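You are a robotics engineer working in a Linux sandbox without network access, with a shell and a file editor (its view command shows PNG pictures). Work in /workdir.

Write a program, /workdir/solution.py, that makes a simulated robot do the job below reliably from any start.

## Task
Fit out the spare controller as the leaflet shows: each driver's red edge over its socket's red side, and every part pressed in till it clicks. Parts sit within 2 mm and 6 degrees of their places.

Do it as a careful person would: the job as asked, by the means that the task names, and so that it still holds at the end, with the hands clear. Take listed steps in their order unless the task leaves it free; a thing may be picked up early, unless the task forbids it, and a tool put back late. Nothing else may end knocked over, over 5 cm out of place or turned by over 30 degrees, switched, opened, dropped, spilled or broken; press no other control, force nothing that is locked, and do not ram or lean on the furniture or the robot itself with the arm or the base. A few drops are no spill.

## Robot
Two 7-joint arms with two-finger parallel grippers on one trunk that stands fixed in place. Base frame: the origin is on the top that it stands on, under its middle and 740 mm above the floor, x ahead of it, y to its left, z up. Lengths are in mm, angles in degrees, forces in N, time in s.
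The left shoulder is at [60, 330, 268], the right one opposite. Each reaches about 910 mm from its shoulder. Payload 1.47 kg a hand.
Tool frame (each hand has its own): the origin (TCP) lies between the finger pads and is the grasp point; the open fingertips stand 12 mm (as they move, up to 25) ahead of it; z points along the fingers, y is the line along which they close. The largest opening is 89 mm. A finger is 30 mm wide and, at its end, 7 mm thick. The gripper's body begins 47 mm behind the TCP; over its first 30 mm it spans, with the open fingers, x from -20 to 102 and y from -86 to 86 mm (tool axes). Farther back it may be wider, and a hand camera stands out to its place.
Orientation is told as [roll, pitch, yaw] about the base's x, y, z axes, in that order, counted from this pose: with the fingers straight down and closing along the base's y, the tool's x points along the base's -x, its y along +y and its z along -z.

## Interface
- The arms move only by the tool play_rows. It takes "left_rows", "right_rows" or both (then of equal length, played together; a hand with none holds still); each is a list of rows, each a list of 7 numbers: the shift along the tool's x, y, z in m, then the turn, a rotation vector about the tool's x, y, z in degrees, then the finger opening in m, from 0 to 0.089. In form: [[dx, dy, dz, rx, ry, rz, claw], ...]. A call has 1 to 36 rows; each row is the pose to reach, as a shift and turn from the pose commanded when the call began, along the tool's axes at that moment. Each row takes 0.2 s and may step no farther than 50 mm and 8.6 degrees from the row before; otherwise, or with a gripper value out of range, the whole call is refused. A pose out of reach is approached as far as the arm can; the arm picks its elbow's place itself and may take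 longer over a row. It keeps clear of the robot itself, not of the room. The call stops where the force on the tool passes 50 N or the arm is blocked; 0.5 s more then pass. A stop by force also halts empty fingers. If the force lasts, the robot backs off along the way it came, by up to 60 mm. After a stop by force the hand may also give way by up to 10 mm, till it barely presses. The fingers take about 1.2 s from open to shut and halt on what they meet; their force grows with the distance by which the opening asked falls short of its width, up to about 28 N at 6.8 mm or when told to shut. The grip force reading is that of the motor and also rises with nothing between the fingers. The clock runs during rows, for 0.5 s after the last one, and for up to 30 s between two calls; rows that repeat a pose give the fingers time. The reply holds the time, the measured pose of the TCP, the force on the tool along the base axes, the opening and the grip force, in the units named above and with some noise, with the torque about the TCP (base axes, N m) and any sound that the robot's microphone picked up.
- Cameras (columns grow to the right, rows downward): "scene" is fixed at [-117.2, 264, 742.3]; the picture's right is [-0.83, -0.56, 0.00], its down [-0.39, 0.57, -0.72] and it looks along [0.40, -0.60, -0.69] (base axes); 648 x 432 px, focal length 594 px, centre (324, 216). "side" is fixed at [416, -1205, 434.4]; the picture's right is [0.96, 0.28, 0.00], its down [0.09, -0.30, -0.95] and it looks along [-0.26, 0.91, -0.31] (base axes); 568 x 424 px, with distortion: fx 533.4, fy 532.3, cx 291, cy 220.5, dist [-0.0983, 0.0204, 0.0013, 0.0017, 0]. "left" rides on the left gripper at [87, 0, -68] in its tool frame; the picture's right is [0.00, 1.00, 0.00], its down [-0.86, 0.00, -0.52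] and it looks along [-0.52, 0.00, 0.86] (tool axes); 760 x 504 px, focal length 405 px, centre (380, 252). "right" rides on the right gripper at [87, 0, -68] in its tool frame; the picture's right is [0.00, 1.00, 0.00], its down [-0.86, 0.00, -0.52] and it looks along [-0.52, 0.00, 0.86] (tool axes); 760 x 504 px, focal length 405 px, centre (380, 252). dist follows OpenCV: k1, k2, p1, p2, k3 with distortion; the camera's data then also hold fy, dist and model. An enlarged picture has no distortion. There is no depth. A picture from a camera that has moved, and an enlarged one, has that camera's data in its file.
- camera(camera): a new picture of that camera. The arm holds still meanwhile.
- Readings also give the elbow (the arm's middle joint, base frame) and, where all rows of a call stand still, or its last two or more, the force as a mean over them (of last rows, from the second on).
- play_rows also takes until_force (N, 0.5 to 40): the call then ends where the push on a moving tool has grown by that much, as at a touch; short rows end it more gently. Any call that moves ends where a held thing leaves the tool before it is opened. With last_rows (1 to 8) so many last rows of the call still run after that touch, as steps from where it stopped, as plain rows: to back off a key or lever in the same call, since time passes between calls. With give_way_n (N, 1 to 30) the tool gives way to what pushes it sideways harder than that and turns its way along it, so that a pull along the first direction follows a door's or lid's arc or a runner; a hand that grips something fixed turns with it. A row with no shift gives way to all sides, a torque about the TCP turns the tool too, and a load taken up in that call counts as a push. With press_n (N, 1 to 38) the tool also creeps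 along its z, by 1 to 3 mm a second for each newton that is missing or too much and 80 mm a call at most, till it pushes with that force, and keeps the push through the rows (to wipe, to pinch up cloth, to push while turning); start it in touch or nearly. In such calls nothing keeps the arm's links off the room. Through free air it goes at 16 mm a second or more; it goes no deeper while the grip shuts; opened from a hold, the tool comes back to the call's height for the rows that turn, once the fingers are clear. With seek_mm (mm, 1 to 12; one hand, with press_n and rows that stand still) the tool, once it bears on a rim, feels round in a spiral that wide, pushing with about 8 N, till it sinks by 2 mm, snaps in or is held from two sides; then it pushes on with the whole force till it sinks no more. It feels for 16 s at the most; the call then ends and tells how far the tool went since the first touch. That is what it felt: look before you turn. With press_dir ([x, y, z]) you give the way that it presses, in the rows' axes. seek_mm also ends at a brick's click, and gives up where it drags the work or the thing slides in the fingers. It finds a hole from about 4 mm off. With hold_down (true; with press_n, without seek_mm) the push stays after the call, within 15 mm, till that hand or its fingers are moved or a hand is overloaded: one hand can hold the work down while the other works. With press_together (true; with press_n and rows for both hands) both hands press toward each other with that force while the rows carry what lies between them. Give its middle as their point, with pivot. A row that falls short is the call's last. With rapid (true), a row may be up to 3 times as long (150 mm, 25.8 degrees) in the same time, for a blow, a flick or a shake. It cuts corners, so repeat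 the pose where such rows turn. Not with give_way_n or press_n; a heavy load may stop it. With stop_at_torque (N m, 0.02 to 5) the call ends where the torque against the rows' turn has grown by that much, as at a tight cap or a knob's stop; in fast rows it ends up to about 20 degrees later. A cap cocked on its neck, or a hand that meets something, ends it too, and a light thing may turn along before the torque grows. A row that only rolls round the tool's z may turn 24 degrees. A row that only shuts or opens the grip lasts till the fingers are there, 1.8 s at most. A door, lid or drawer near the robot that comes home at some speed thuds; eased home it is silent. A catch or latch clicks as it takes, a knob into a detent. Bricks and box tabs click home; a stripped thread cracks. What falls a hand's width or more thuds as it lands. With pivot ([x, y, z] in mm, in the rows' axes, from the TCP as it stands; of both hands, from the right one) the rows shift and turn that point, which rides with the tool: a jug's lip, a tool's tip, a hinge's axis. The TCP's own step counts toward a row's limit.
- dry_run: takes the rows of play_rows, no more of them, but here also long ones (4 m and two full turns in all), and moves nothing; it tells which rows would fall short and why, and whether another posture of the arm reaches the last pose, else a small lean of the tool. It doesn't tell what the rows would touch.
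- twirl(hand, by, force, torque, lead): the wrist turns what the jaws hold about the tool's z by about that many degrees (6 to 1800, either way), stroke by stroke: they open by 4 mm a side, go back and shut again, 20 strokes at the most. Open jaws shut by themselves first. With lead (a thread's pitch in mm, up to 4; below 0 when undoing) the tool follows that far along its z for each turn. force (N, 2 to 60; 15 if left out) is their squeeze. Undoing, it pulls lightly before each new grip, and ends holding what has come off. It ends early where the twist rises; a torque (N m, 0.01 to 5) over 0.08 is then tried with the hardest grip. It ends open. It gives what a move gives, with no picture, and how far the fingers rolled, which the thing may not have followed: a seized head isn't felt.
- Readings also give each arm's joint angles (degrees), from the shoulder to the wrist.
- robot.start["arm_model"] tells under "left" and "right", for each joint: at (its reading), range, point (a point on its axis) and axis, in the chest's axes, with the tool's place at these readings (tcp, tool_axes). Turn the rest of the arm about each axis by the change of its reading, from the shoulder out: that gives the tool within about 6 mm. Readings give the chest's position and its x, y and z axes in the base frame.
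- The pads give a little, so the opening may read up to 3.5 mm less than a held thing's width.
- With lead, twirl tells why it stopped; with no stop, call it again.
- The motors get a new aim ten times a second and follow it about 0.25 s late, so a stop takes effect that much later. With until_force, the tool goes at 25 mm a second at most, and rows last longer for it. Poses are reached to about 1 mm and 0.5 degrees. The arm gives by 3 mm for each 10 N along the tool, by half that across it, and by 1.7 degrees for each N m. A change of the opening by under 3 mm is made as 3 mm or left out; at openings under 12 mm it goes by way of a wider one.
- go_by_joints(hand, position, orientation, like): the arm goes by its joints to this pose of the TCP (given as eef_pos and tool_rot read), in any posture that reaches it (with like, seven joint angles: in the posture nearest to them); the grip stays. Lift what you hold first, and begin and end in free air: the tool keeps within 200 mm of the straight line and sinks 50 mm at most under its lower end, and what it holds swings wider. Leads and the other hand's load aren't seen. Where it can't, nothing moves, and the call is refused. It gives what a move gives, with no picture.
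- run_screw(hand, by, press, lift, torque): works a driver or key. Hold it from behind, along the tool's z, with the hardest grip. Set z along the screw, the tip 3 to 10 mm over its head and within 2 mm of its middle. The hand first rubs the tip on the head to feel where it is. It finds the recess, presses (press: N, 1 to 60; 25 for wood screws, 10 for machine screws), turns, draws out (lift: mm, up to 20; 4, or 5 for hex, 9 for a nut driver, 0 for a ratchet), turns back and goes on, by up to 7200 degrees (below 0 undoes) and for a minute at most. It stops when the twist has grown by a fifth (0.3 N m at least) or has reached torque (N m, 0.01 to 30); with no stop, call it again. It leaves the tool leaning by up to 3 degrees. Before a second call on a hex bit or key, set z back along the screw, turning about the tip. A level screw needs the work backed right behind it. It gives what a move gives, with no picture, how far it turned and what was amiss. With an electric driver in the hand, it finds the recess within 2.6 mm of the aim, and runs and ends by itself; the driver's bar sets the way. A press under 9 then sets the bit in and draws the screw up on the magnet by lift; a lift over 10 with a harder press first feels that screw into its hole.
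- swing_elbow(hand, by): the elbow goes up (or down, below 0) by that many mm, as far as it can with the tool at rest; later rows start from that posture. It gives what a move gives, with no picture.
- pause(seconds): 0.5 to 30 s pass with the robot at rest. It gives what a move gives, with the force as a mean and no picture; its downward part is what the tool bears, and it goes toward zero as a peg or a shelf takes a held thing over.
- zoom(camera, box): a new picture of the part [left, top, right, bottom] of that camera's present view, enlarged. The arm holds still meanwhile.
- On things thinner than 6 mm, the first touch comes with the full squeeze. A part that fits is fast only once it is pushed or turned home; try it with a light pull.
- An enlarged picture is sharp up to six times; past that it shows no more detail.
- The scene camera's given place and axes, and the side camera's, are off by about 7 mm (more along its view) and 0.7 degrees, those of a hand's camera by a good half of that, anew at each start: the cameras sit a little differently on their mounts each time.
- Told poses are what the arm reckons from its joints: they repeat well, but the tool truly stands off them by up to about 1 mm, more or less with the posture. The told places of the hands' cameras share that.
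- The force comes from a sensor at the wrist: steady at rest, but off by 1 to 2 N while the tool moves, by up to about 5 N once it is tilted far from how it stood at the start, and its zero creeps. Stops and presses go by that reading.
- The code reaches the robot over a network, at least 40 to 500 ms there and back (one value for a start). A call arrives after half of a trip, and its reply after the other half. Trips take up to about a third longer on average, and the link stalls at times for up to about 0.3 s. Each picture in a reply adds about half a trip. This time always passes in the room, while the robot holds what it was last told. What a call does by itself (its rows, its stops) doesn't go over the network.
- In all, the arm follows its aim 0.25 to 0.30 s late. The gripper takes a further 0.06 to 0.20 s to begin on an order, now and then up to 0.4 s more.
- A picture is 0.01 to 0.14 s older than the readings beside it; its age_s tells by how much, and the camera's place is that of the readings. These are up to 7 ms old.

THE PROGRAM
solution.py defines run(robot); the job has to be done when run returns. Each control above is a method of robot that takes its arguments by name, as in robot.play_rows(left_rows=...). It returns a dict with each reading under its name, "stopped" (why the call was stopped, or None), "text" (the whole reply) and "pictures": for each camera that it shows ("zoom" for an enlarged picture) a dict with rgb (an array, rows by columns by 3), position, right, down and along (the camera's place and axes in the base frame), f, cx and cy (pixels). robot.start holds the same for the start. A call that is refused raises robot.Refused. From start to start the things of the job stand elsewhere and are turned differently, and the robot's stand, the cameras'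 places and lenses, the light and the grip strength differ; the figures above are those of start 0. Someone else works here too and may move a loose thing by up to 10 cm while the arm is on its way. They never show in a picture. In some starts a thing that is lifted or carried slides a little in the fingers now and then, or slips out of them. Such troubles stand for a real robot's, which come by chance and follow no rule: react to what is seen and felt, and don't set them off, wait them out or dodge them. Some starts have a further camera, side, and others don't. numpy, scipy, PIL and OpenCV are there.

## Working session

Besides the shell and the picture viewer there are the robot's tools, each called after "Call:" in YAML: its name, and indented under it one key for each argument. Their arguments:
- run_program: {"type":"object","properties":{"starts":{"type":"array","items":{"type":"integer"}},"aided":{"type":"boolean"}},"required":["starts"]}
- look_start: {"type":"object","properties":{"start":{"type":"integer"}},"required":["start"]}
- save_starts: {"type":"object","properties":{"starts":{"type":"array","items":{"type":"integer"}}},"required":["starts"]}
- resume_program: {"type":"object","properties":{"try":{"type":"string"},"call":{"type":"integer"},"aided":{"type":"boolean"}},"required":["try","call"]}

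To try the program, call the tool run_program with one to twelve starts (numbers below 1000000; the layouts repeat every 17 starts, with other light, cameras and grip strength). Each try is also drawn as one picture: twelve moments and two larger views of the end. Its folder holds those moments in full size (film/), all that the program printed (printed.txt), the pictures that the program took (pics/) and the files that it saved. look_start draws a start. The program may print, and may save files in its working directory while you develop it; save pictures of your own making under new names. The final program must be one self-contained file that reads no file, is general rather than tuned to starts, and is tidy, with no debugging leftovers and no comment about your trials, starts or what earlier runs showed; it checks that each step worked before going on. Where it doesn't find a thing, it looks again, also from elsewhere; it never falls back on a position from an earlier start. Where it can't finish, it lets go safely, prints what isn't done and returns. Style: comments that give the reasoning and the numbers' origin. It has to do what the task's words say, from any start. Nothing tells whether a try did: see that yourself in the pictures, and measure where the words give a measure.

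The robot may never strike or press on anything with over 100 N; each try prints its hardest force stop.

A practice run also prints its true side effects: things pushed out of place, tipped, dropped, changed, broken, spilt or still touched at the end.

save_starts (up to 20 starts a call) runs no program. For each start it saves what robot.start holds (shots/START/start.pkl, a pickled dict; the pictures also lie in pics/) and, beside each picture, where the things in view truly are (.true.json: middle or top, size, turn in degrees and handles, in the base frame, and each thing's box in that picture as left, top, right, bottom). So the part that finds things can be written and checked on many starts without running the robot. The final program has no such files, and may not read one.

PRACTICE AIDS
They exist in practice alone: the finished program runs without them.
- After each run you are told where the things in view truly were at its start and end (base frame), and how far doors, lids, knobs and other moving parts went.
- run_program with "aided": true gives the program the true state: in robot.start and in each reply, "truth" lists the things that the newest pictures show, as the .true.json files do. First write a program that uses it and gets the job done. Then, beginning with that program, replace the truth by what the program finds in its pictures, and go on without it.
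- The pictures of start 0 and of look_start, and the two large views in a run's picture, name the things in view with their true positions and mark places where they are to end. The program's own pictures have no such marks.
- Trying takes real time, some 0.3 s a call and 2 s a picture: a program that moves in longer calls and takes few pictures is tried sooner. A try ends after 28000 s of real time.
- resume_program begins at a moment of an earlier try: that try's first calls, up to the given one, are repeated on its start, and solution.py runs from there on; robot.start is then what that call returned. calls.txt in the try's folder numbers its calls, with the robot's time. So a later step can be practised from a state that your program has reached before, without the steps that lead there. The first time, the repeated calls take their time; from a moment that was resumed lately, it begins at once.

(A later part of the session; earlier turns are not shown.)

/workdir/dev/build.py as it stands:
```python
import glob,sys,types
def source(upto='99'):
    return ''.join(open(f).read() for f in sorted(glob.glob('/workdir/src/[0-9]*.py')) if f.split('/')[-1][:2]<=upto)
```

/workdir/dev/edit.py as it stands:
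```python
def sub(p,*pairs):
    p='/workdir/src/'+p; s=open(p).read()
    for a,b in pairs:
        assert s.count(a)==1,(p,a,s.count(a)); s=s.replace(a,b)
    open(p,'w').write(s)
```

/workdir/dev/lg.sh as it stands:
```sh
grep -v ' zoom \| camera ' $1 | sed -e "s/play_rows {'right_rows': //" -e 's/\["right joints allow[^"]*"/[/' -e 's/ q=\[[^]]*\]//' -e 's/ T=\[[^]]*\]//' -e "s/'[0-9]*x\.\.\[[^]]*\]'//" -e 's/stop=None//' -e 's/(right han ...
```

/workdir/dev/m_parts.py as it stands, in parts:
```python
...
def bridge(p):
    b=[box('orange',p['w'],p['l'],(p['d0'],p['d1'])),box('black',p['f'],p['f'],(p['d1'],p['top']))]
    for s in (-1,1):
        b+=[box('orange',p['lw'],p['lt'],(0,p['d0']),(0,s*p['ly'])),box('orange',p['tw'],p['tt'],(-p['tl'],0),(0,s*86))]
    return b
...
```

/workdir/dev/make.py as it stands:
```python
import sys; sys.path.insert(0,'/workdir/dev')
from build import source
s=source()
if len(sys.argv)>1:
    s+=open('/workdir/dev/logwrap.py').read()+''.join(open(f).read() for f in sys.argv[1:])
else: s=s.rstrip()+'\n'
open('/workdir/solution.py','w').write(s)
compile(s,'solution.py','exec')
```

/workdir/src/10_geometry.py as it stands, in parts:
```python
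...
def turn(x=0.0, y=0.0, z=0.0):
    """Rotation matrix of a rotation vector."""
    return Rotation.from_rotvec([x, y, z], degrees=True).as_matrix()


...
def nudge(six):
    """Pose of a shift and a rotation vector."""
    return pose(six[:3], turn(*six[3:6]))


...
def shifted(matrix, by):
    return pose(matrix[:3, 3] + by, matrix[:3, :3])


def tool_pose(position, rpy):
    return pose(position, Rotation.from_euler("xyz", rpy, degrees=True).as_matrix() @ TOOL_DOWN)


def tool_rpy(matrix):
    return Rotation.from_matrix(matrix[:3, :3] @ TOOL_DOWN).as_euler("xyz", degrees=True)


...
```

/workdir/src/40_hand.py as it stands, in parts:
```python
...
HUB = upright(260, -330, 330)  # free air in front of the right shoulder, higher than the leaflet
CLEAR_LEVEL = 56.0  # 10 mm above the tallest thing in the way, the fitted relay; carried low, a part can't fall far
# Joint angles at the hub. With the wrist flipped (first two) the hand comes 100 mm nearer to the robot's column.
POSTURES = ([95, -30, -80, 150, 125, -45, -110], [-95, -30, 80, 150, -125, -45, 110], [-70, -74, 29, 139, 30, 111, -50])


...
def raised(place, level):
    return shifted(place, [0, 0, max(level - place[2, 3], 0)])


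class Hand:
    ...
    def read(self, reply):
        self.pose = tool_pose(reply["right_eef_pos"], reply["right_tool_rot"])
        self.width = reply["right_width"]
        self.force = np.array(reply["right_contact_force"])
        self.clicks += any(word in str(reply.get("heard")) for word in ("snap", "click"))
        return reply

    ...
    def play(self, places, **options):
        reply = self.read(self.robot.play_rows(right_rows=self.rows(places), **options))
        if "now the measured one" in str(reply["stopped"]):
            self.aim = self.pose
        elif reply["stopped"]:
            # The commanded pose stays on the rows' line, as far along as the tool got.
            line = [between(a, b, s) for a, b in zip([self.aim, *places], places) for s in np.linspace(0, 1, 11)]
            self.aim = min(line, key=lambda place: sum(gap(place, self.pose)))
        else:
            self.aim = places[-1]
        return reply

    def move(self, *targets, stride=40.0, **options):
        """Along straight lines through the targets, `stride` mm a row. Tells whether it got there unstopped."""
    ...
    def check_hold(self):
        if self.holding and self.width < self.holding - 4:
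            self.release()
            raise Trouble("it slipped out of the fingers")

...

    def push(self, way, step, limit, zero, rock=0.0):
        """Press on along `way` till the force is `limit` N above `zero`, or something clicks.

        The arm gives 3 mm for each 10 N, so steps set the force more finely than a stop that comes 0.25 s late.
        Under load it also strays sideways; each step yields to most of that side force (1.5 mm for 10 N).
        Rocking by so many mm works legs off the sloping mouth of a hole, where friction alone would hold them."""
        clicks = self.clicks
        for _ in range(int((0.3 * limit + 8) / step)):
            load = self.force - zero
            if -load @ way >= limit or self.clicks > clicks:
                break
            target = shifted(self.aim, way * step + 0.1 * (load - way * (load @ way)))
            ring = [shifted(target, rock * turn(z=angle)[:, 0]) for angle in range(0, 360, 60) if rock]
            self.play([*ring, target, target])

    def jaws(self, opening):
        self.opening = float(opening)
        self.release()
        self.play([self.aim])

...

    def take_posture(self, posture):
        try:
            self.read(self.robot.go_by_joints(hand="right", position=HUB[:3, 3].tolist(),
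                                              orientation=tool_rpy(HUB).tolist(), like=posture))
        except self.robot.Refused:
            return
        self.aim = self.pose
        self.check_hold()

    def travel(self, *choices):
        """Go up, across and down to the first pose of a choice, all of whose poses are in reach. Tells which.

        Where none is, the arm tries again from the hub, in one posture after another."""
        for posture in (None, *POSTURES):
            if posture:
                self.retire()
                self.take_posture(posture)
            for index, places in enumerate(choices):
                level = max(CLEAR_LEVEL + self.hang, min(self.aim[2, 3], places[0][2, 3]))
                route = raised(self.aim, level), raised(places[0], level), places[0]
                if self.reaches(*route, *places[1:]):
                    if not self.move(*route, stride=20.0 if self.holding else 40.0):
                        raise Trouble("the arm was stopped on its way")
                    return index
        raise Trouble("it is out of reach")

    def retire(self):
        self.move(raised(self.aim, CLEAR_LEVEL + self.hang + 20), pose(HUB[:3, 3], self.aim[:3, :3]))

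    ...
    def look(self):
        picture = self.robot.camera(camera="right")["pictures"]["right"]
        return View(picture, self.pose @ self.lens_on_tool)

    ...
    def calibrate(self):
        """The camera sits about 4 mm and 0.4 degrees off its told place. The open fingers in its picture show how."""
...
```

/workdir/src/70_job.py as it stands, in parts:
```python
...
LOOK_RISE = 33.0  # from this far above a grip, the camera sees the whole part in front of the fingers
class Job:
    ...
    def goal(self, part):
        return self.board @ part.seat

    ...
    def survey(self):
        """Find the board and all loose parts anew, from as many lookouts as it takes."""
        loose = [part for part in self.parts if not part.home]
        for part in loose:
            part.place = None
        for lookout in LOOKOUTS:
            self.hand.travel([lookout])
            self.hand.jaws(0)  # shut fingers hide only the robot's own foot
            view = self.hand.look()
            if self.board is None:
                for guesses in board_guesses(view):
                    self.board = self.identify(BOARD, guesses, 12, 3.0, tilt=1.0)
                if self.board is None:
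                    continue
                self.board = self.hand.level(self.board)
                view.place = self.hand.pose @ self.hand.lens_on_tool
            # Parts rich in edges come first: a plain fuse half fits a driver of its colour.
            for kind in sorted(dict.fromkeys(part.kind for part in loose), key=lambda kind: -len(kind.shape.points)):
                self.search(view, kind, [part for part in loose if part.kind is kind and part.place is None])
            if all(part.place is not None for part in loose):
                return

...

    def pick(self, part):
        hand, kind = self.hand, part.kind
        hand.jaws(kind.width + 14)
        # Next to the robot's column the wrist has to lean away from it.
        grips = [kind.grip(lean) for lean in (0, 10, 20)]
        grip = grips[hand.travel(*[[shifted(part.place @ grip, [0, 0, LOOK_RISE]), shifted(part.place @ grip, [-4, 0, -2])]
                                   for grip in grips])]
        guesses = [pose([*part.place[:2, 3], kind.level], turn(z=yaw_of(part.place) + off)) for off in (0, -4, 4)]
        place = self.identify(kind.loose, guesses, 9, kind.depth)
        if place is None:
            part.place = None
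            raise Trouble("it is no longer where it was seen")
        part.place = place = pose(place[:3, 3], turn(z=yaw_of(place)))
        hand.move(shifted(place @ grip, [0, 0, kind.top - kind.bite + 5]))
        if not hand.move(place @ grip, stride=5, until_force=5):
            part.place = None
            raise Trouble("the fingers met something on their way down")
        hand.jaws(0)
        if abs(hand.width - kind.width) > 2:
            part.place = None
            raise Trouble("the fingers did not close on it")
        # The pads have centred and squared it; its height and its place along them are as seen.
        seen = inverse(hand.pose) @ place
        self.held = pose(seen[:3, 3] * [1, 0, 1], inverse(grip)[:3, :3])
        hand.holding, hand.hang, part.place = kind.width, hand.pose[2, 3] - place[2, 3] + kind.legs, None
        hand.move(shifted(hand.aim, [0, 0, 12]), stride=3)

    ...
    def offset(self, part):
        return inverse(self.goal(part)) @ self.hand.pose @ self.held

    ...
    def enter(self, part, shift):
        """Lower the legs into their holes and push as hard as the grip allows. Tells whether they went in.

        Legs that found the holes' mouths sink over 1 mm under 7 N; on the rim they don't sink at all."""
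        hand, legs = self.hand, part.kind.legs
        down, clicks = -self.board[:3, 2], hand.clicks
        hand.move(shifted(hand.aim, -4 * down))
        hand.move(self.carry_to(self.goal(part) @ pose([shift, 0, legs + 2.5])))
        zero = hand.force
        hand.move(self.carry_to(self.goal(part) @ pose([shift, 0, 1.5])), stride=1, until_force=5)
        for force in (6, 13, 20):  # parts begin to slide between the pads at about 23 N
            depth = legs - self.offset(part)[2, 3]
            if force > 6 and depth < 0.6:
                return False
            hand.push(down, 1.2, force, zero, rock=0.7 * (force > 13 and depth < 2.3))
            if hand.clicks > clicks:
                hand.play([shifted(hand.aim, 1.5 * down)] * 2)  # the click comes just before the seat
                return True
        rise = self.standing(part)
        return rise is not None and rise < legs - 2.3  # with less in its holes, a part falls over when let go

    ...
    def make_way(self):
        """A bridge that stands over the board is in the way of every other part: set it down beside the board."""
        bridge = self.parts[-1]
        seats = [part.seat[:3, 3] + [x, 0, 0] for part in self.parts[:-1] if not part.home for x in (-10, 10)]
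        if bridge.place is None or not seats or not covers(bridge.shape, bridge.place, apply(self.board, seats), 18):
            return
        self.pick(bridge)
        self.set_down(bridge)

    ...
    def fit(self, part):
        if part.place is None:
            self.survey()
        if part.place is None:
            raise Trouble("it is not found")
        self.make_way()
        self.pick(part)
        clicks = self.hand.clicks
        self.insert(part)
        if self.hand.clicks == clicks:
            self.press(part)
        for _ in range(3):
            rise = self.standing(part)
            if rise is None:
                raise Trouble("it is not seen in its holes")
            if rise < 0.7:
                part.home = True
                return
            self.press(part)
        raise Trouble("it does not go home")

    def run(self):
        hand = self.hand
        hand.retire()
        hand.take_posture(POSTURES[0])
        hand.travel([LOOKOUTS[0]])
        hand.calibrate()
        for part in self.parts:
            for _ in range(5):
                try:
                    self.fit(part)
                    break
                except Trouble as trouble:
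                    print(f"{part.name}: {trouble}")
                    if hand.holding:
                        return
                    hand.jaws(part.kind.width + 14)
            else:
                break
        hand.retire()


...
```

View /tmp/s.png

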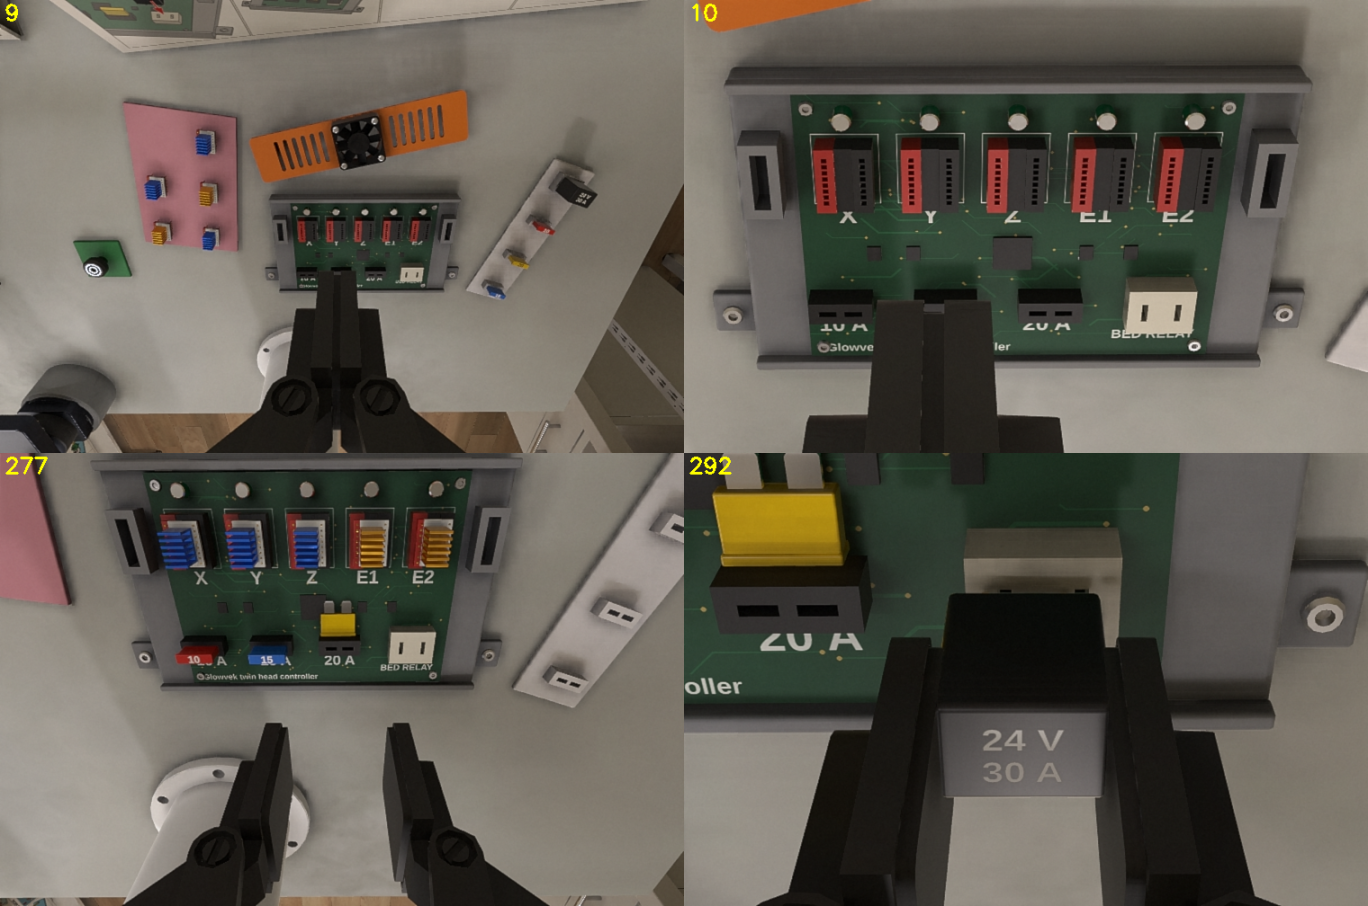

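```bash
cd /workdir
python3 - <<'E'
exec(open('dev/edit.py').read())
sub('40_hand.py',
('''# Joint angles at the hub. With the wrist flipped (first two) the hand comes 100 mm nearer to the robot's column.
POSTURES = ([95, -30, -80, 150, 125, -45, -110], [-95, -30, 80, 150, -125, -45, 110], [-70, -74, 29, 139, 30, 111, -50])
''','''# Joint angles at the hub. With the wrist flipped the hand comes 100 mm nearer to the robot's column than without;
# the first flip serves best to the left of the column, its mirror image to the right.
FLIPPED_LEFT, FLIPPED_RIGHT = [66, -37, -35, 126, 159, -86, -142], [-66, -37, 35, 126, -159, -86, 142]
PLAIN = [0, -56, 0, 142, 0, 94, 0]
UNFOLDED = tool_pose([492, -330, 554], [0, 55, 180]), [0, -40, 0, 125, 0, 40, 0]  # leads to each of the three
'''),
('''        if "now the measured one" in str(reply["stopped"]):
            self.aim = self.pose
''','''        if "out of reach" in reply["text"]:
            reply["stopped"], self.aim = "out of reach", self.pose
        elif "now the measured one" in str(reply["stopped"]):
            self.aim = self.pose
'''),
('''    def take_posture(self, posture):
        try:
            self.read(self.robot.go_by_joints(hand="right", position=HUB[:3, 3].tolist(),
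                                              orientation=tool_rpy(HUB).tolist(), like=posture))
        except self.robot.Refused:
            return
        self.aim = self.pose
        self.check_hold()
''','''    def swing(self, place, joints):
        try:
            self.read(self.robot.go_by_joints(hand="right", position=place[:3, 3].tolist(),
                                              orientation=tool_rpy(place).tolist(), like=joints))
        except self.robot.Refused:
            return False
        self.aim = self.pose
        self.check_hold()
        return True

    def take_posture(self, joints):
        self.retire()
        if not self.swing(HUB, joints) and self.swing(*UNFOLDED):
            self.swing(HUB, joints)
'''),
('''        for posture in (None, *POSTURES):
            if posture:
                self.retire()
                self.take_posture(posture)
''','''        flips = [FLIPPED_LEFT, FLIPPED_RIGHT][::1 if choices[0][0][1, 3] > HUB[1, 3] else -1]
        for posture in (None, *flips, PLAIN):
            if posture:
                self.take_posture(posture)
'''))
sub('70_job.py',
('''    def pick(self, part):
        hand, kind = self.hand, part.kind
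        hand.jaws(kind.width + 14)
        # Next to the robot's column the wrist has to lean away from it.
        grips = [kind.grip(lean) for lean in (0, 10, 20)]
        grip = grips[hand.travel(*[[shifted(part.place @ grip, [0, 0, LOOK_RISE]), shifted(part.place @ grip, [-4, 0, -2])]
                                   for grip in grips])]
''','''    def pick(self, part, goal):
        """Take the part in a grip, and with the arm in a posture, that can also bring it to `goal`."""
        hand, kind = self.hand, part.kind
        hand.jaws(kind.width + 14)
        # Next to the robot's column the wrist has to lean away from it. The way is tried with some room to spare.
        grips = [kind.grip(lean) for lean in (0, 10, 20)]
        way = [shifted(part.place, [0, 0, LOOK_RISE]), part.place @ nudge([-4, 0, -2, 0, 0, 4]),
               part.place @ nudge([-4, 0, -2, 0, 0, -4]), raised(part.place, CLEAR_LEVEL), raised(goal, CLEAR_LEVEL),
               shifted(goal, [-2, 0, -8])]
        grip = grips[hand.travel(*[[place @ grip for place in way] for grip in grips])]
'''),
('''        for force in (6, 13, 20):  # parts begin to slide between the pads at about 23 N
            depth = legs - self.offset(part)[2, 3]
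            if force > 6 and depth < 0.6:
                return False
            hand.push(down, 1.2, force, zero, rock=0.7 * (force > 13 and depth < 2.3))
            if hand.clicks > clicks:
                hand.play([shifted(hand.aim, 1.5 * down)] * 2)  # the click comes just before the seat
                return True
''','''        # Parts begin to slide between the pads at about 23 N; tight slots yield to less while the part is rocked.
        for force, rock in ((6, 0), (13, 0), (20, 0.7), (20, 0.9), (21, 1.1), (21, 1.3), (22, 1.3), (22, 1.3)):
            depth = legs - self.offset(part)[2, 3]
            if force > 6 and depth < 0.6:
                return False
            if rock and depth > 3.2:
                rock = 0
            hand.push(down, 1.2, force, zero, rock)
            if hand.clicks > clicks:
                hand.play([shifted(hand.aim, 1.5 * down)] * 2)  # the click comes just before the seat
                return True
            if force >= 20 and not rock:
                break
'''),
('''        self.pick(bridge)
''','''        self.pick(bridge, bridge.place)
'''),
('''        self.pick(part)
''','''        self.pick(part, self.goal(part))
'''),
('''        hand.retire()
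        hand.take_posture(POSTURES[0])
''','''        hand.take_posture(FLIPPED_LEFT)
'''),
('''        hand.jaws(0)
        hand.move(shifted(over, -10 * down), stride=15)
''','''        hand.jaws(0)
        hand.travel([shifted(over, -10 * down), shifted(over, 8 * down)])
'''))
E
sed -n '/^#292 /,/^#304 /p' runs/021_start13/log.txt > /tmp/l.txt; sh dev/lg.sh /tmp/l.txt 170;  sed -n '/^#343 /,/^#356 /p' runs/021_start13/log.txt > /tmp/l.txt; sh dev/lg.sh /tmp/l.txt 170
```

```text
   locate pic292 n=112 g=1 r=4 -> [ 276.09 -405.19   19.72][ 0.05  0.15 -0.2 ] s=0.87 d=[-0.13 -0.19  0.1 ] cpu=0.1
<< measure View off [1.11 2.87 7.42][-0.16 -0.06 -0.21]
<< feel None off [1.02 2.87 7.3 ][-0.16 -0.06 -0.21]
>> enter relay in its socket 0
#293 } t=409.6 p=[214.7, -456.0, 66.7] r=[0.1, -0.1, 179.6] F=[-0.2, -0.2, -0.4] w=22.0 g=28.0  []
#294 } t=410.7 p=[213.9, -458.6, 66.7] r=[0.1, -0.1, 179.6] F=[-0.2, -0.5, -0.4] w=22.0 g=28.2  []
#295 , 'until_force': 5} t=412.8 p=[214.0, -458.9, 63.3] r=[0.1, -0.1, 179.6] F=[0.6, -0.4, 0.0] w=22.0 g=28.1 stop=stopped in row 7 FORCE
#296 } t=414.1 p=[214.0, -458.9, 63.3] r=[0.1, -0.2, 179.6] F=[-0.5, -0.1, 2.9] w=22.0 g=28.6  []
#297 } t=415.4 p=[214.0, -458.9, 63.1] r=[0.1, -0.1, 179.6] F=[-0.8, 0.2, 5.2] w=22.0 g=27.7  []
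#298 } t=416.7 p=[213.9, -459.2, 62.6] r=[0.1, -0.1, 179.6] F=[-1.0, 0.5, 7.7] w=22.0 g=28.0  []
#299 } t=418.0 p=[214.0, -459.2, 62.3] r=[0.1, -0.2, 179.6] F=[-1.9, 0.9, 11.7] w=22.0 g=27.4  []
#300 } t=419.2 p=[213.9, -459.1, 62.2] r=[0.2, 0.0, 179.6] F=[-1.8, -0.6, 14.8] w=22.0 g=28.3  []
#301 } t=421.7 p=[213.8, -459.2, 62.1] r=[0.1, 0.0, 179.6] F=[-2.8, -0.1, 18.6] w=22.0 g=27.5  []
#302 } t=424.2 p=[213.7, -459.1, 61.6] r=[0.1, 0.1, 179.7] F=[-1.8, 1.5, 21.3] w=22.0 g=28.2  []
>> standing relay in its socket
   locate pic303 n=112 g=1 r=4 -> [ 275.96 -405.38   19.6 ][ 0.05  0.17 -0.21] s=0.85 d=[-0.13 -0.19 -0.12] cpu=0.1
<< standing 5.05 
<< enter False off [ 0.45 -0.03  5.33][-0.16 -0.38 -0.11]
#304 } t=426.6 p=[212.9, -459.7, 73.3] r=[0.1, -0.2, 179.6] F=[-0.2, -0.6, -0.4] w=22.0 g=28.1  []
   locate pic343 n=112 g=1 r=4 -> [ 275.91 -405.19   19.53][ 0.09  0.26 -0.17] s=0.86 d=[ 0.07 -0.09 -0.12] cpu=0.1
<< measure View off [-0.39  2.3   7.52][-0.19 -0.09 -0.25]
<< feel None off [-0.56  2.31  7.3 ][-0.19 -0.09 -0.25]
>> enter relay in its socket -0.70
#344 } t=480.9 p=[213.1, -456.6, 66.7] r=[0.1, -0.2, 179.6] F=[-0.3, -0.6, -0.4] w=22.0 g=27.9  []
#345 } t=482.0 p=[212.7, -458.5, 66.6] r=[0.1, -0.2, 179.6] F=[-0.3, -0.6, 0.0] w=22.0 g=27.8  []
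#346 , 'until_force': 5} t=484.2 p=[213.3, -459.1, 63.3] r=[0.1, -0.1, 179.6] F=[-0.1, -0.7, 0.3] w=22.0 g=27.9 stop=stopped in row 7 FORCE
#347 } t=485.5 p=[213.3, -459.1, 63.3] r=[0.1, -0.2, 179.6] F=[-0.8, -0.2, 3.4] w=22.0 g=27.5  []
#348 } t=486.8 p=[213.4, -459.1, 63.0] r=[0.1, -0.1, 179.6] F=[-1.0, -0.2, 5.9] w=22.0 g=27.7  []
#349 } t=488.0 p=[213.3, -458.8, 62.4] r=[0.3, 0.0, 179.5] F=[-0.4, -1.6, 7.8] w=22.0 g=28.0  []
#350 } t=489.3 p=[213.3, -459.0, 62.1] r=[0.0, 0.0, 179.7] F=[-1.0, 2.1, 12.1] w=22.0 g=28.6  []
#351 } t=490.5 p=[213.3, -458.8, 61.8] r=[0.2, 0.0, 179.5] F=[-1.8, -0.8, 15.2] w=22.0 g=28.1  []
#352 } t=493.0 p=[213.3, -458.9, 61.6] r=[0.1, 0.1, 179.6] F=[-1.5, 0.9, 18.6] w=22.0 g=27.9  []
#353 } t=495.4 p=[213.2, -458.7, 60.7] r=[0.1, 0.2, 179.6] F=[-1.2, 1.0, 19.0] w=22.0 g=27.7  []
#354 } t=497.9 p=[213.3, -458.7, 60.4] r=[0.1, 0.1, 179.6] F=[-1.6, 1.4, 22.2] w=22.0 g=27.9  []
>> standing relay in its socket
   locate pic355 n=112 g=1 r=4 -> [ 275.85 -404.99   19.79][ 0.08  0.23 -0.21] s=0.85 d=[-0.06  0.2   0.25] cpu=0.1
<< standing 4.05 
<< enter True off [ 0.15 -0.05  4.  ][-0.18 -0.37 -0.2 ]
>> let_go relay
#356 } t=499.6 p=[213.4, -458.6, 60.4] r=[0.2, 0.0, 179.6] F=[0.5, -2.5, 3.5] w=22.0 g=27.9  []
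```

```bash
cd /workdir && python3 - <<'E'
exec(open('dev/edit.py').read())
sub('40_hand.py',
('def push(self, way, step, limit, zero, rock=0.0):','def push(self, way, step, limit, zero):'),
('''(1.5 mm for 10 N).
        Rocking by so many mm works legs off the sloping mouth of a hole, where friction alone would hold them."""''','''(1.5 mm for 10 N)."""'''),
('''            target = shifted(self.aim, way * step + 0.1 * (load - way * (load @ way)))
            ring = [shifted(target, rock * turn(z=angle)[:, 0]) for angle in range(0, 360, 60) if rock]
            self.play([*ring, target, target])
''','''            self.play([shifted(self.aim, way * step + 0.1 * (load - way * (load @ way)))] * 2)

    def rock(self, radius):
        """Circle once under load: that works legs down a hole's mouth, where friction would hold them."""
        self.play([shifted(self.aim, radius * turn(z=angle)[:, 0]) for angle in range(0, 420, 60)] + [self.aim] * 2)
'''))
sub('70_job.py',
('''((6, 0), (13, 0), (20, 0.7), (20, 0.9), (21, 1.1), (21, 1.3), (22, 1.3), (22, 1.3)):''','''((6, 0), (13, 0), (17, 0.7), (20, 0.7), (20, 1.0), (20, 1.0), (20, 1.3), (20, 1.3), (20, 1.3)):'''),
('''            if rock and depth > 3.2:
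                rock = 0
            hand.push(down, 1.2, force, zero, rock)
''','''            if rock and depth < 3.2:
                hand.rock(rock)
            if hand.clicks == clicks:
                hand.push(down, 1.2, force, zero)
'''),
('''            if force >= 20 and not rock:
                break
''',''))
E
cat > dev/skip.py <<'E'
ONLY=globals().get('ONLY')
def experiment(robot):
    j=Job(robot); h=j.hand
    h.take_posture(FLIPPED_LEFT); h.travel([LOOKOUTS[0]]); h.calibrate()
    j.survey()
    for part in list(j.parts):
        if ONLY and j.parts.index(part) not in ONLY: continue
        for _ in range(3):
            try: j.fit(part); break
            except Trouble as e:
                print(part.name,e)
                if h.holding: return
                h.jaws(part.kind.width+14)
                if 'slipped' in str(e):
                    h.travel([raised(h.aim,130)]); h.look()
                    if part.kind.depth<1: break
                if 'not found' in str(e): break
    h.retire()
E
echo "ONLY=[5,6,7,8]" > /tmp/only.py; python3 dev/make.py dev/trace.py /tmp/only.py dev/skip.py
```

```text
(no output)
```

Call:
run_program:
  starts: [9,10,13,3]

```text
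start 9: the program ran to its end; ended at 253 s after 192 calls; force stops 0; side effects: none; picture: runs/022_start9/film.png
truly, at the start (base frame, mm): blue stepper driver middle [254.0, -244.0, 16.0], turned -85.0 degrees; blue stepper driver middle [302.0, -189.0, 16.0], turned -85.0 degrees; blue stepper driver middle [358.0, -235.0, 16.0], turned -85.0 degrees; gold stepper driver middle [306.0, -239.0, 16.0], turned -85.0 degrees; gold stepper driver middle [250.0, -194.0, 16.0], turned -85.0 degrees; red fuse middle [341.0, -579.0, 15.0], turned -64.0 degrees; blue fuse middle [258.0, -619.0, 15.0], turned -64.0 degrees; yellow fuse middle [299.0, -599.0, 15.0], turned -64.0 degrees; bed relay middle [382.0, -559.0, 22.0], turned -64.0 degrees; fan bridge middle [372.0, -414.0, 22.0], turned -79.0 degrees; carriage leaflet middle [549.0, 88.0, 133.0], turned -90.0 degrees; thumb nut middle [266.0, 60.0, 41.0], turned -90.0 degrees; carriage wheel middle [266.0, 60.0, 19.0], turned -90.0 degrees; thumb nut middle [266.0, 116.0, 41.0], turned -90.0 degrees; front plate middle [236.0, 88.0, 38.0], turned -90.0 degrees; carriage wheel middle [230.0, -112.0, 17.0], turned -90.0 degrees
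truly, at the end (base frame, mm): blue stepper driver middle [254.0, -244.0, 16.0], turned -85.0 degrees; blue stepper driver middle [302.0, -189.0, 16.0], turned -85.0 degrees; blue stepper driver middle [358.0, -235.0, 16.0], turned -85.0 degrees; gold stepper driver middle [306.0, -239.0, 16.0], turned -85.0 degrees; gold stepper driver middle [250.0, -194.0, 16.0], turned -85.0 degrees; red fuse middle [221.0, -343.0, 24.0], turned -90.0 degrees; blue fuse middle [221.0, -381.0, 24.0], turned -90.0 degrees; yellow fuse middle [221.0, -419.0, 24.0], turned -90.0 degrees; bed relay middle [221.0, -459.0, 30.0], turned -90.0 degrees; fan bridge middle [372.0, -414.0, 22.0], turned -79.0 degrees; carriage leaflet middle [549.0, 88.0, 133.0], turned -90.0 degrees; thumb nut middle [266.0, 60.0, 41.0], turned -90.0 degrees; carriage wheel middle [266.0, 60.0, 19.0], turned -90.0 degrees; thumb nut middle [266.0, 116.0, 41.0], turned -90.0 degrees; front plate middle [236.0, 88.0, 38.0], turned -90.0 degrees; antistatic mat middle [304.0, -214.0, 2.0], turned -85.0 degrees

start 10: the program ran to its end; ended at 229 s after 172 calls; force stops 0; side effects: none; picture: runs/022_start10/film.png
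truly, at the start (base frame, mm): blue stepper driver middle [148.0, -250.0, 16.0], turned -87.0 degrees; blue stepper driver middle [197.0, -198.0, 16.0], turned -87.0 degrees; blue stepper driver middle [252.0, -245.0, 16.0], turned -87.0 degrees; gold stepper driver middle [200.0, -248.0, 16.0], turned -87.0 degrees; gold stepper driver middle [145.0, -200.0, 16.0], turned -87.0 degrees; red fuse middle [249.0, -606.0, 15.0], turned -64.0 degrees; blue fuse middle [166.0, -646.0, 15.0], turned -64.0 degrees; yellow fuse middle [207.0, -626.0, 15.0], turned -64.0 degrees; bed relay middle [290.0, -586.0, 22.0], turned -64.0 degrees; fan bridge middle [312.0, -438.0, 22.0], turned -108.0 degrees; carriage leaflet middle [549.0, 88.0, 133.0], turned -90.0 degrees; fuse stand middle [228.0, -616.0, 7.0], turned -64.0 degrees; thumb nut middle [266.0, 60.0, 41.0], turned -90.0 degrees; carriage wheel middle [230.0, -112.0, 17.0], turned -90.0 degrees; carriage wheel middle [266.0, 60.0, 19.0], turned -90.0 degrees; wheel stand middle [230.0, -112.0, 9.0], turned -90.0 degrees
truly, at the end (base frame, mm): blue stepper driver middle [148.0, -250.0, 16.0], turned -87.0 degrees; blue stepper driver middle [197.0, -198.0, 16.0], turned -87.0 degrees; blue stepper driver middle [252.0, -245.0, 16.0], turned -87.0 degrees; gold stepper driver middle [200.0, -248.0, 16.0], turned -87.0 degrees; gold stepper driver middle [145.0, -200.0, 16.0], turned -87.0 degrees; red fuse middle [245.0, -422.0, 14.0], turned -114.0 degrees; blue fuse middle [221.0, -381.0, 24.0], turned -90.0 degrees; yellow fuse middle [221.0, -419.0, 24.0], turned -90.0 degrees; bed relay middle [221.0, -459.0, 30.0], turned -90.0 degrees; fan bridge middle [353.0, -405.0, 22.0], turned -90.0 degrees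; carriage leaflet middle [549.0, 88.0, 133.0], turned -90.0 degrees; thumb nut middle [266.0, 60.0, 41.0], turned -90.0 degrees; carriage wheel middle [230.0, -112.0, 17.0], turned -90.0 degrees; carriage wheel middle [266.0, 60.0, 19.0], turned -90.0 degrees; wheel stand middle [230.0, -112.0, 9.0], turned -90.0 degrees; antistatic mat middle [198.0, -223.0, 2.0], turned -87.0 degrees
red fuse in the 10 A holder it slipped out of the fingers

start 13: the program ran to its end; ended at 234 s after 163 calls; force stops 0; side effects: none; picture: runs/022_start13/film.png
truly, at the start (base frame, mm): blue stepper driver middle [266.0, -244.0, 16.0], turned -98.0 degrees; blue stepper driver middle [325.0, -202.0, 16.0], turned -98.0 degrees; blue stepper driver middle [369.0, -259.0, 16.0], turned -98.0 degrees; gold stepper driver middle [318.0, -251.0, 16.0], turned -98.0 degrees; gold stepper driver middle [273.0, -195.0, 16.0], turned -98.0 degrees; red fuse middle [279.0, -589.0, 15.0], turned -109.0 degrees; blue fuse middle [192.0, -559.0, 15.0], turned -109.0 degrees; yellow fuse middle [236.0, -574.0, 15.0], turned -109.0 degrees; bed relay middle [323.0, -604.0, 22.0], turned -109.0 degrees; fan bridge middle [377.0, -396.0, 22.0], turned -77.0 degrees; carriage leaflet middle [549.0, 88.0, 133.0], turned -90.0 degrees; thumb nut middle [266.0, 60.0, 41.0], turned -90.0 degrees; thumb nut middle [266.0, 116.0, 41.0], turned -90.0 degrees; carriage wheel middle [266.0, 60.0, 19.0], turned -90.0 degrees; front plate middle [236.0, 88.0, 38.0], turned -90.0 degrees; thumb nut middle [205.0, 88.0, 41.0], turned -90.0 degrees
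truly, at the end (base frame, mm): blue stepper driver middle [266.0, -244.0, 16.0], turned -98.0 degrees; blue stepper driver middle [325.0, -202.0, 16.0], turned -98.0 degrees; blue stepper driver middle [369.0, -259.0, 16.0], turned -98.0 degrees; gold stepper driver middle [318.0, -251.0, 16.0], turned -98.0 degrees; gold stepper driver middle [273.0, -195.0, 16.0], turned -98.0 degrees; red fuse middle [221.0, -343.0, 24.0], turned -90.0 degrees; blue fuse middle [221.0, -381.0, 24.0], turned -90.0 degrees; yellow fuse middle [221.0, -419.0, 24.0], turned -90.0 degrees; bed relay middle [221.0, -459.0, 30.0], turned -90.0 degrees; fan bridge middle [377.0, -396.0, 22.0], turned -77.0 degrees; carriage leaflet middle [549.0, 88.0, 133.0], turned -90.0 degrees; antistatic mat middle [321.0, -227.0, 2.0], turned -98.0 degrees; thumb nut middle [266.0, 60.0, 41.0], turned -90.0 degrees; thumb nut middle [266.0, 116.0, 41.0], turned -90.0 degrees; carriage wheel middle [266.0, 60.0, 19.0], turned -90.0 degrees; front plate middle [236.0, 88.0, 38.0], turned -90.0 degrees

start 3: the program ran to its end; ended at 261 s after 178 calls; force stops 0; side effects: none; picture: runs/022_start3/film.png
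truly, at the start (base frame, mm): blue stepper driver middle [241.0, -240.0, 16.0], turned -100.0 degrees; blue stepper driver middle [301.0, -199.0, 16.0], turned -100.0 degrees; blue stepper driver middle [343.0, -258.0, 16.0], turned -100.0 degrees; gold stepper driver middle [292.0, -249.0, 16.0], turned -100.0 degrees; gold stepper driver middle [250.0, -190.0, 16.0], turned -100.0 degrees; red fuse middle [171.0, -607.0, 15.0], turned -104.0 degrees; blue fuse middle [81.0, -584.0, 15.0], turned -104.0 degrees; yellow fuse middle [126.0, -596.0, 15.0], turned -104.0 degrees; bed relay middle [215.0, -618.0, 22.0], turned -104.0 degrees; fan bridge middle [314.0, -430.0, 22.0], turned -108.0 degrees; carriage leaflet middle [549.0, 88.0, 133.0], turned -90.0 degrees; thumb nut middle [266.0, 60.0, 41.0], turned -90.0 degrees; carriage wheel middle [266.0, 60.0, 19.0], turned -90.0 degrees; carriage wheel middle [230.0, -112.0, 17.0], turned -90.0 degrees; thumb nut middle [266.0, 116.0, 41.0], turned -90.0 degrees; front plate middle [236.0, 88.0, 38.0], turned -90.0 degrees
truly, at the end (base frame, mm): blue stepper driver middle [241.0, -240.0, 16.0], turned -100.0 degrees; blue stepper driver middle [301.0, -199.0, 16.0], turned -100.0 degrees; blue stepper driver middle [343.0, -258.0, 16.0], turned -100.0 degrees; gold stepper driver middle [292.0, -249.0, 16.0], turned -100.0 degrees; gold stepper driver middle [250.0, -190.0, 16.0], turned -100.0 degrees; red fuse middle [221.0, -343.0, 24.0], turned -90.0 degrees; blue fuse middle [221.0, -381.0, 24.0], turned -90.0 degrees; yellow fuse middle [221.0, -419.0, 24.0], turned -90.0 degrees; bed relay middle [221.0, -459.0, 30.0], turned -90.0 degrees; fan bridge middle [353.0, -405.0, 22.0], turned -90.0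 degrees; carriage leaflet middle [549.0, 88.0, 133.0], turned -90.0 degrees; thumb nut middle [266.0, 60.0, 41.0], turned -90.0 degrees; carriage wheel middle [266.0, 60.0, 19.0], turned -90.0 degrees; carriage wheel middle [230.0, -112.0, 17.0], turned -90.0 degrees; thumb nut middle [266.0, 116.0, 41.0], turned -90.0 degrees; front plate middle [236.0, 88.0, 38.0], turned -90.0 degrees
```

```bash
cd /workdir && python3 dev/sum.py runs/022_*; grep -h -B1 "TROUBLE insert" runs/022_start10/log.txt | cut -c1-420 | head -2; grep -c "go_by_joints.*REFUSED" runs/022_*/log.txt; grep -h go_by_joints runs/022_start9/log.txt runs/022_start3/log.txt | sed -e 's/F=.* q=/q=/' | cut -c1-260
```

```text
== 022_start10 red fuse in the 10 A holder it slipped out of the fingers
S |red 10 A#21 SETDOWN J J J ![it slipped out of the fingers #53] |blue 15 A#57 *11 e-0.1 s0.01 |yellow 20 A#89 *16 e0.1 s-0.0 |relay#123 s3.97 e4.16 P *18 s-0.4
== 022_start13 
S |red 10 A#20 *12 e0.1 s0.07 |blue 15 A#50 *12 e0.1 s-0.0 |yellow 20 A#80 *13 e-0.2 s-0.3 |relay#112 s3.93 e4.21 P *22 s-0.4
== 022_start3 
S |red 10 A#20 SETDOWN *16 e-0.2 s-0.0 |blue 15 A#67 *9 e-0.2 s0.06 |yellow 20 A#96 *10 e-0. s-0.0 |relay#126 s3.54 e3.83 P *25 s-0.6
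== 022_start9 
S |red 10 A#20 J J J *9 e-0.1 s0.12 |blue 15 A#57 sNone MISS2.66 sNone MISS2.69 *14 e0.01 s-0.0 |yellow 20 A#129 *11 e-0.0 s0.11 |relay#158 *17 e-0.0 s-0.4
#53 play_rows {'right_rows': '18x..[  85.24 -245.41  -29.82    4.48   -0.     25.42    0.  ]'} t=81.8 p=[228.7, -381.3, 93.2] r=[0.1, -10.1, -175.8] F=[0.0, -0.1, -0.2] T=[0.01, -0.01, 0.01] w=0.0 g=22.0 q=[-110, -50, 74, 155, -133, -62, 99] stop=stopped in row 15 (right hand): the held thing left the tool; the commanded pose is now the measured one ["right joints allow a turn about the tool's z of: [100.0, -330.0]",
<< TROUBLE insert it slipped out of the fingers
runs/022_start10/log.txt:1
runs/022_start13/log.txt:0
runs/022_start3/log.txt:0
runs/022_start9/log.txt:1
#2 go_by_joints {'hand': 'right', 'position': [260.0, -330.0, 330.0], 'orientation': [0.0, 0.0, 180.0], 'like': [66, -37, -35, 126, 159, -86, -142]} t=12.6 p=[260.0, -330.0, 330.2] r=[0.0, 0.2, 179.9] q=[66, -38, -36, 126, 159, -86, -142] stop=None []
#26 go_by_joints {'hand': 'right', 'position': [260.0, -330.0, 330.0], 'orientation': [0.0, 0.0, 180.0], 'like': [-66, -37, 35, 126, -159, -86, 142]} REFUSED it found no way there; nothing moved
#27 go_by_joints {'hand': 'right', 'position': [492.0, -330.0, 554.0], 'orientation': [0.0, 54.999999999999986, 180.0], 'like': [0, -40, 0, 125, 0, 40, 0]} t=43.0 p=[491.8, -330.6, 554.3] r=[-0.2, 55.1, 180.0] q=[0, -40, 0, 125, 0, 40, 0] stop=None []
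#28 go_by_joints {'hand': 'right', 'position': [260.0, -330.0, 330.0], 'orientation': [0.0, 0.0, 180.0], 'like': [-66, -37, 35, 126, -159, -86, 142]} t=47.0 p=[259.3, -330.0, 329.7] r=[-0.1, 0.1, 179.8] q=[-67, -38, 36, 126, -159, -86, 141] stop=None []
#2 go_by_joints {'hand': 'right', 'position': [260.0, -330.0, 330.0], 'orientation': [0.0, 0.0, 180.0], 'like': [66, -37, -35, 126, 159, -86, -142]} t=11.9 p=[260.3, -330.9, 330.7] r=[-0.1, 0.0, -179.9] q=[67, -38, -36, 126, 159, -86, -142] stop=None []
```

```bash
cd /workdir && sed -n '/^#64 /,/^#84 /p' runs/022_start9/log.txt > /tmp/l.txt; sh dev/lg.sh /tmp/l.txt 150 | tail -28; grep -o "locate pic[0-9]*" runs/022_start9/log.txt | sed -n '20,30p' | tr '\n' ' '
```

```text
>> insert blue fuse in the 15 A holder
#67 dry {'right_rows': } -> 'every row is in reach'
#68 } t=97.6 p=[224.4, -379.6, 69.5] r=[0.0, -10.1, -179.7] F=[0.1, -0.4, 0.7] w=19.3 g=27.9  []
>> hover blue fuse in the 15 A holder
>> measure blue fuse in the 15 A holder 4
   locate pic69 n=112 g=1 r=4 -> [ 277.05 -404.02   20.12][0.18 0.02 0.23] s=0.81 d=[ 0.27 -0.29  0.04] cpu=0.1
<< measure View off [-1.42  0.69 18.2 ][-0.18 -0.01  0.07]
<< hover None 
>> feel blue fuse in the 15 A holder
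#70 } t=99.2 p=[225.3, -377.4, 62.6] r=[0.1, -10.2, -179.7] F=[-0.1, -0.3, 0.3] w=19.3 g=27.7  []
#71 , 'until_force': 3} t=101.2 p=[225.3, -377.2, 58.4] r=[0.1, -10.2, -179.7] F=[-0.2, -0.1, 0.4] w=19.3 g=27.7 stop=stopped in row 7 FORCE
#72 } t=102.4 p=[225.4, -377.3, 58.4] r=[0.1, -10.2, -179.7] F=[-0.4, 0.0, 3.6] w=19.3 g=28.0  []
>> measure blue fuse in the 15 A holder 1
   locate pic73 n=112 g=1 r=4 -> [ 276.98 -403.98   20.08][0.15 0.02 0.2 ] s=0.80 d=[-0.08  0.05 -0.03] cpu=0.1
<< measure View off [-0.69  2.83  6.87][-0.24  0.01  0.12]
<< feel None off [-1.14  2.82  6.5 ][-0.24  0.01  0.12]
>> enter blue fuse in the 15 A holder 0
#74 } t=103.8 p=[225.3, -377.3, 61.5] r=[0.1, -10.2, -179.7] F=[-0.1, 0.0, 0.3] w=19.3 g=27.8  []
#75 } t=104.8 p=[226.0, -379.4, 61.2] r=[0.1, -10.2, -179.7] F=[-0.1, 0.2, 0.1] w=19.3 g=28.1  []
#76 , 'until_force': 5} t=106.8 p=[226.2, -379.9, 57.6] r=[0.1, -10.2, -179.7] F=[-0.3, -0.2, 1.0] w=19.3 g=27.8 stop=stopped in row 7 FORCE
#77 } t=108.0 p=[226.3, -379.9, 57.6] r=[0.1, -10.2, -179.7] F=[-0.7, 0.1, 3.6] w=19.3 g=27.8  []
#78 } t=109.1 p=[226.3, -379.9, 57.3] r=[0.1, -10.3, -179.7] F=[-0.8, -0.1, 6.0] w=19.3 g=27.6  []
#79 } t=110.3 p=[226.2, -379.7, 56.9] r=[0.1, -10.3, -179.7] F=[-1.3, 0.2, 8.8] w=19.3 g=28.4  []
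#80 } t=111.5 p=[226.1, -379.7, 56.6] r=[0.1, -10.2, -179.7] F=[0.1, 0.1, 11.6] w=19.3 g=28.3  []
#81 } t=112.6 p=[226.4, -380.0, 55.9] r=[0.1, -10.2, -179.7] F=[-0.1, 0.0, 13.4] w=19.3 g=27.9  []
#82 } t=115.1 p=[226.4, -380.0, 55.8] r=[0.1, -10.2, -179.7] F=[-0.2, 0.4, 13.0] w=19.3 g=27.4  []
#83 } t=116.3 p=[226.4, -380.0, 55.6] r=[0.1, -10.2, -179.7] F=[-0.4, 0.4, 15.5] w=19.3 g=28.2  []
#84 } t=117.4 p=[226.3, -380.2, 54.9] r=[0.1, -10.3, -179.7] F=[-0.9, 0.5, 17.9] w=19.3 g=27.9  []
locate pic86 locate pic88 locate pic92 locate pic105 locate pic107 locate pic111 locate pic129 locate pic133 locate pic140 locate pic144 locate pic158 
```

```bash
cd /workdir && python3 dev/show.py runs/022_start9 2 0.8 -73 -86 -105 -129
```

```text
(no output)
```

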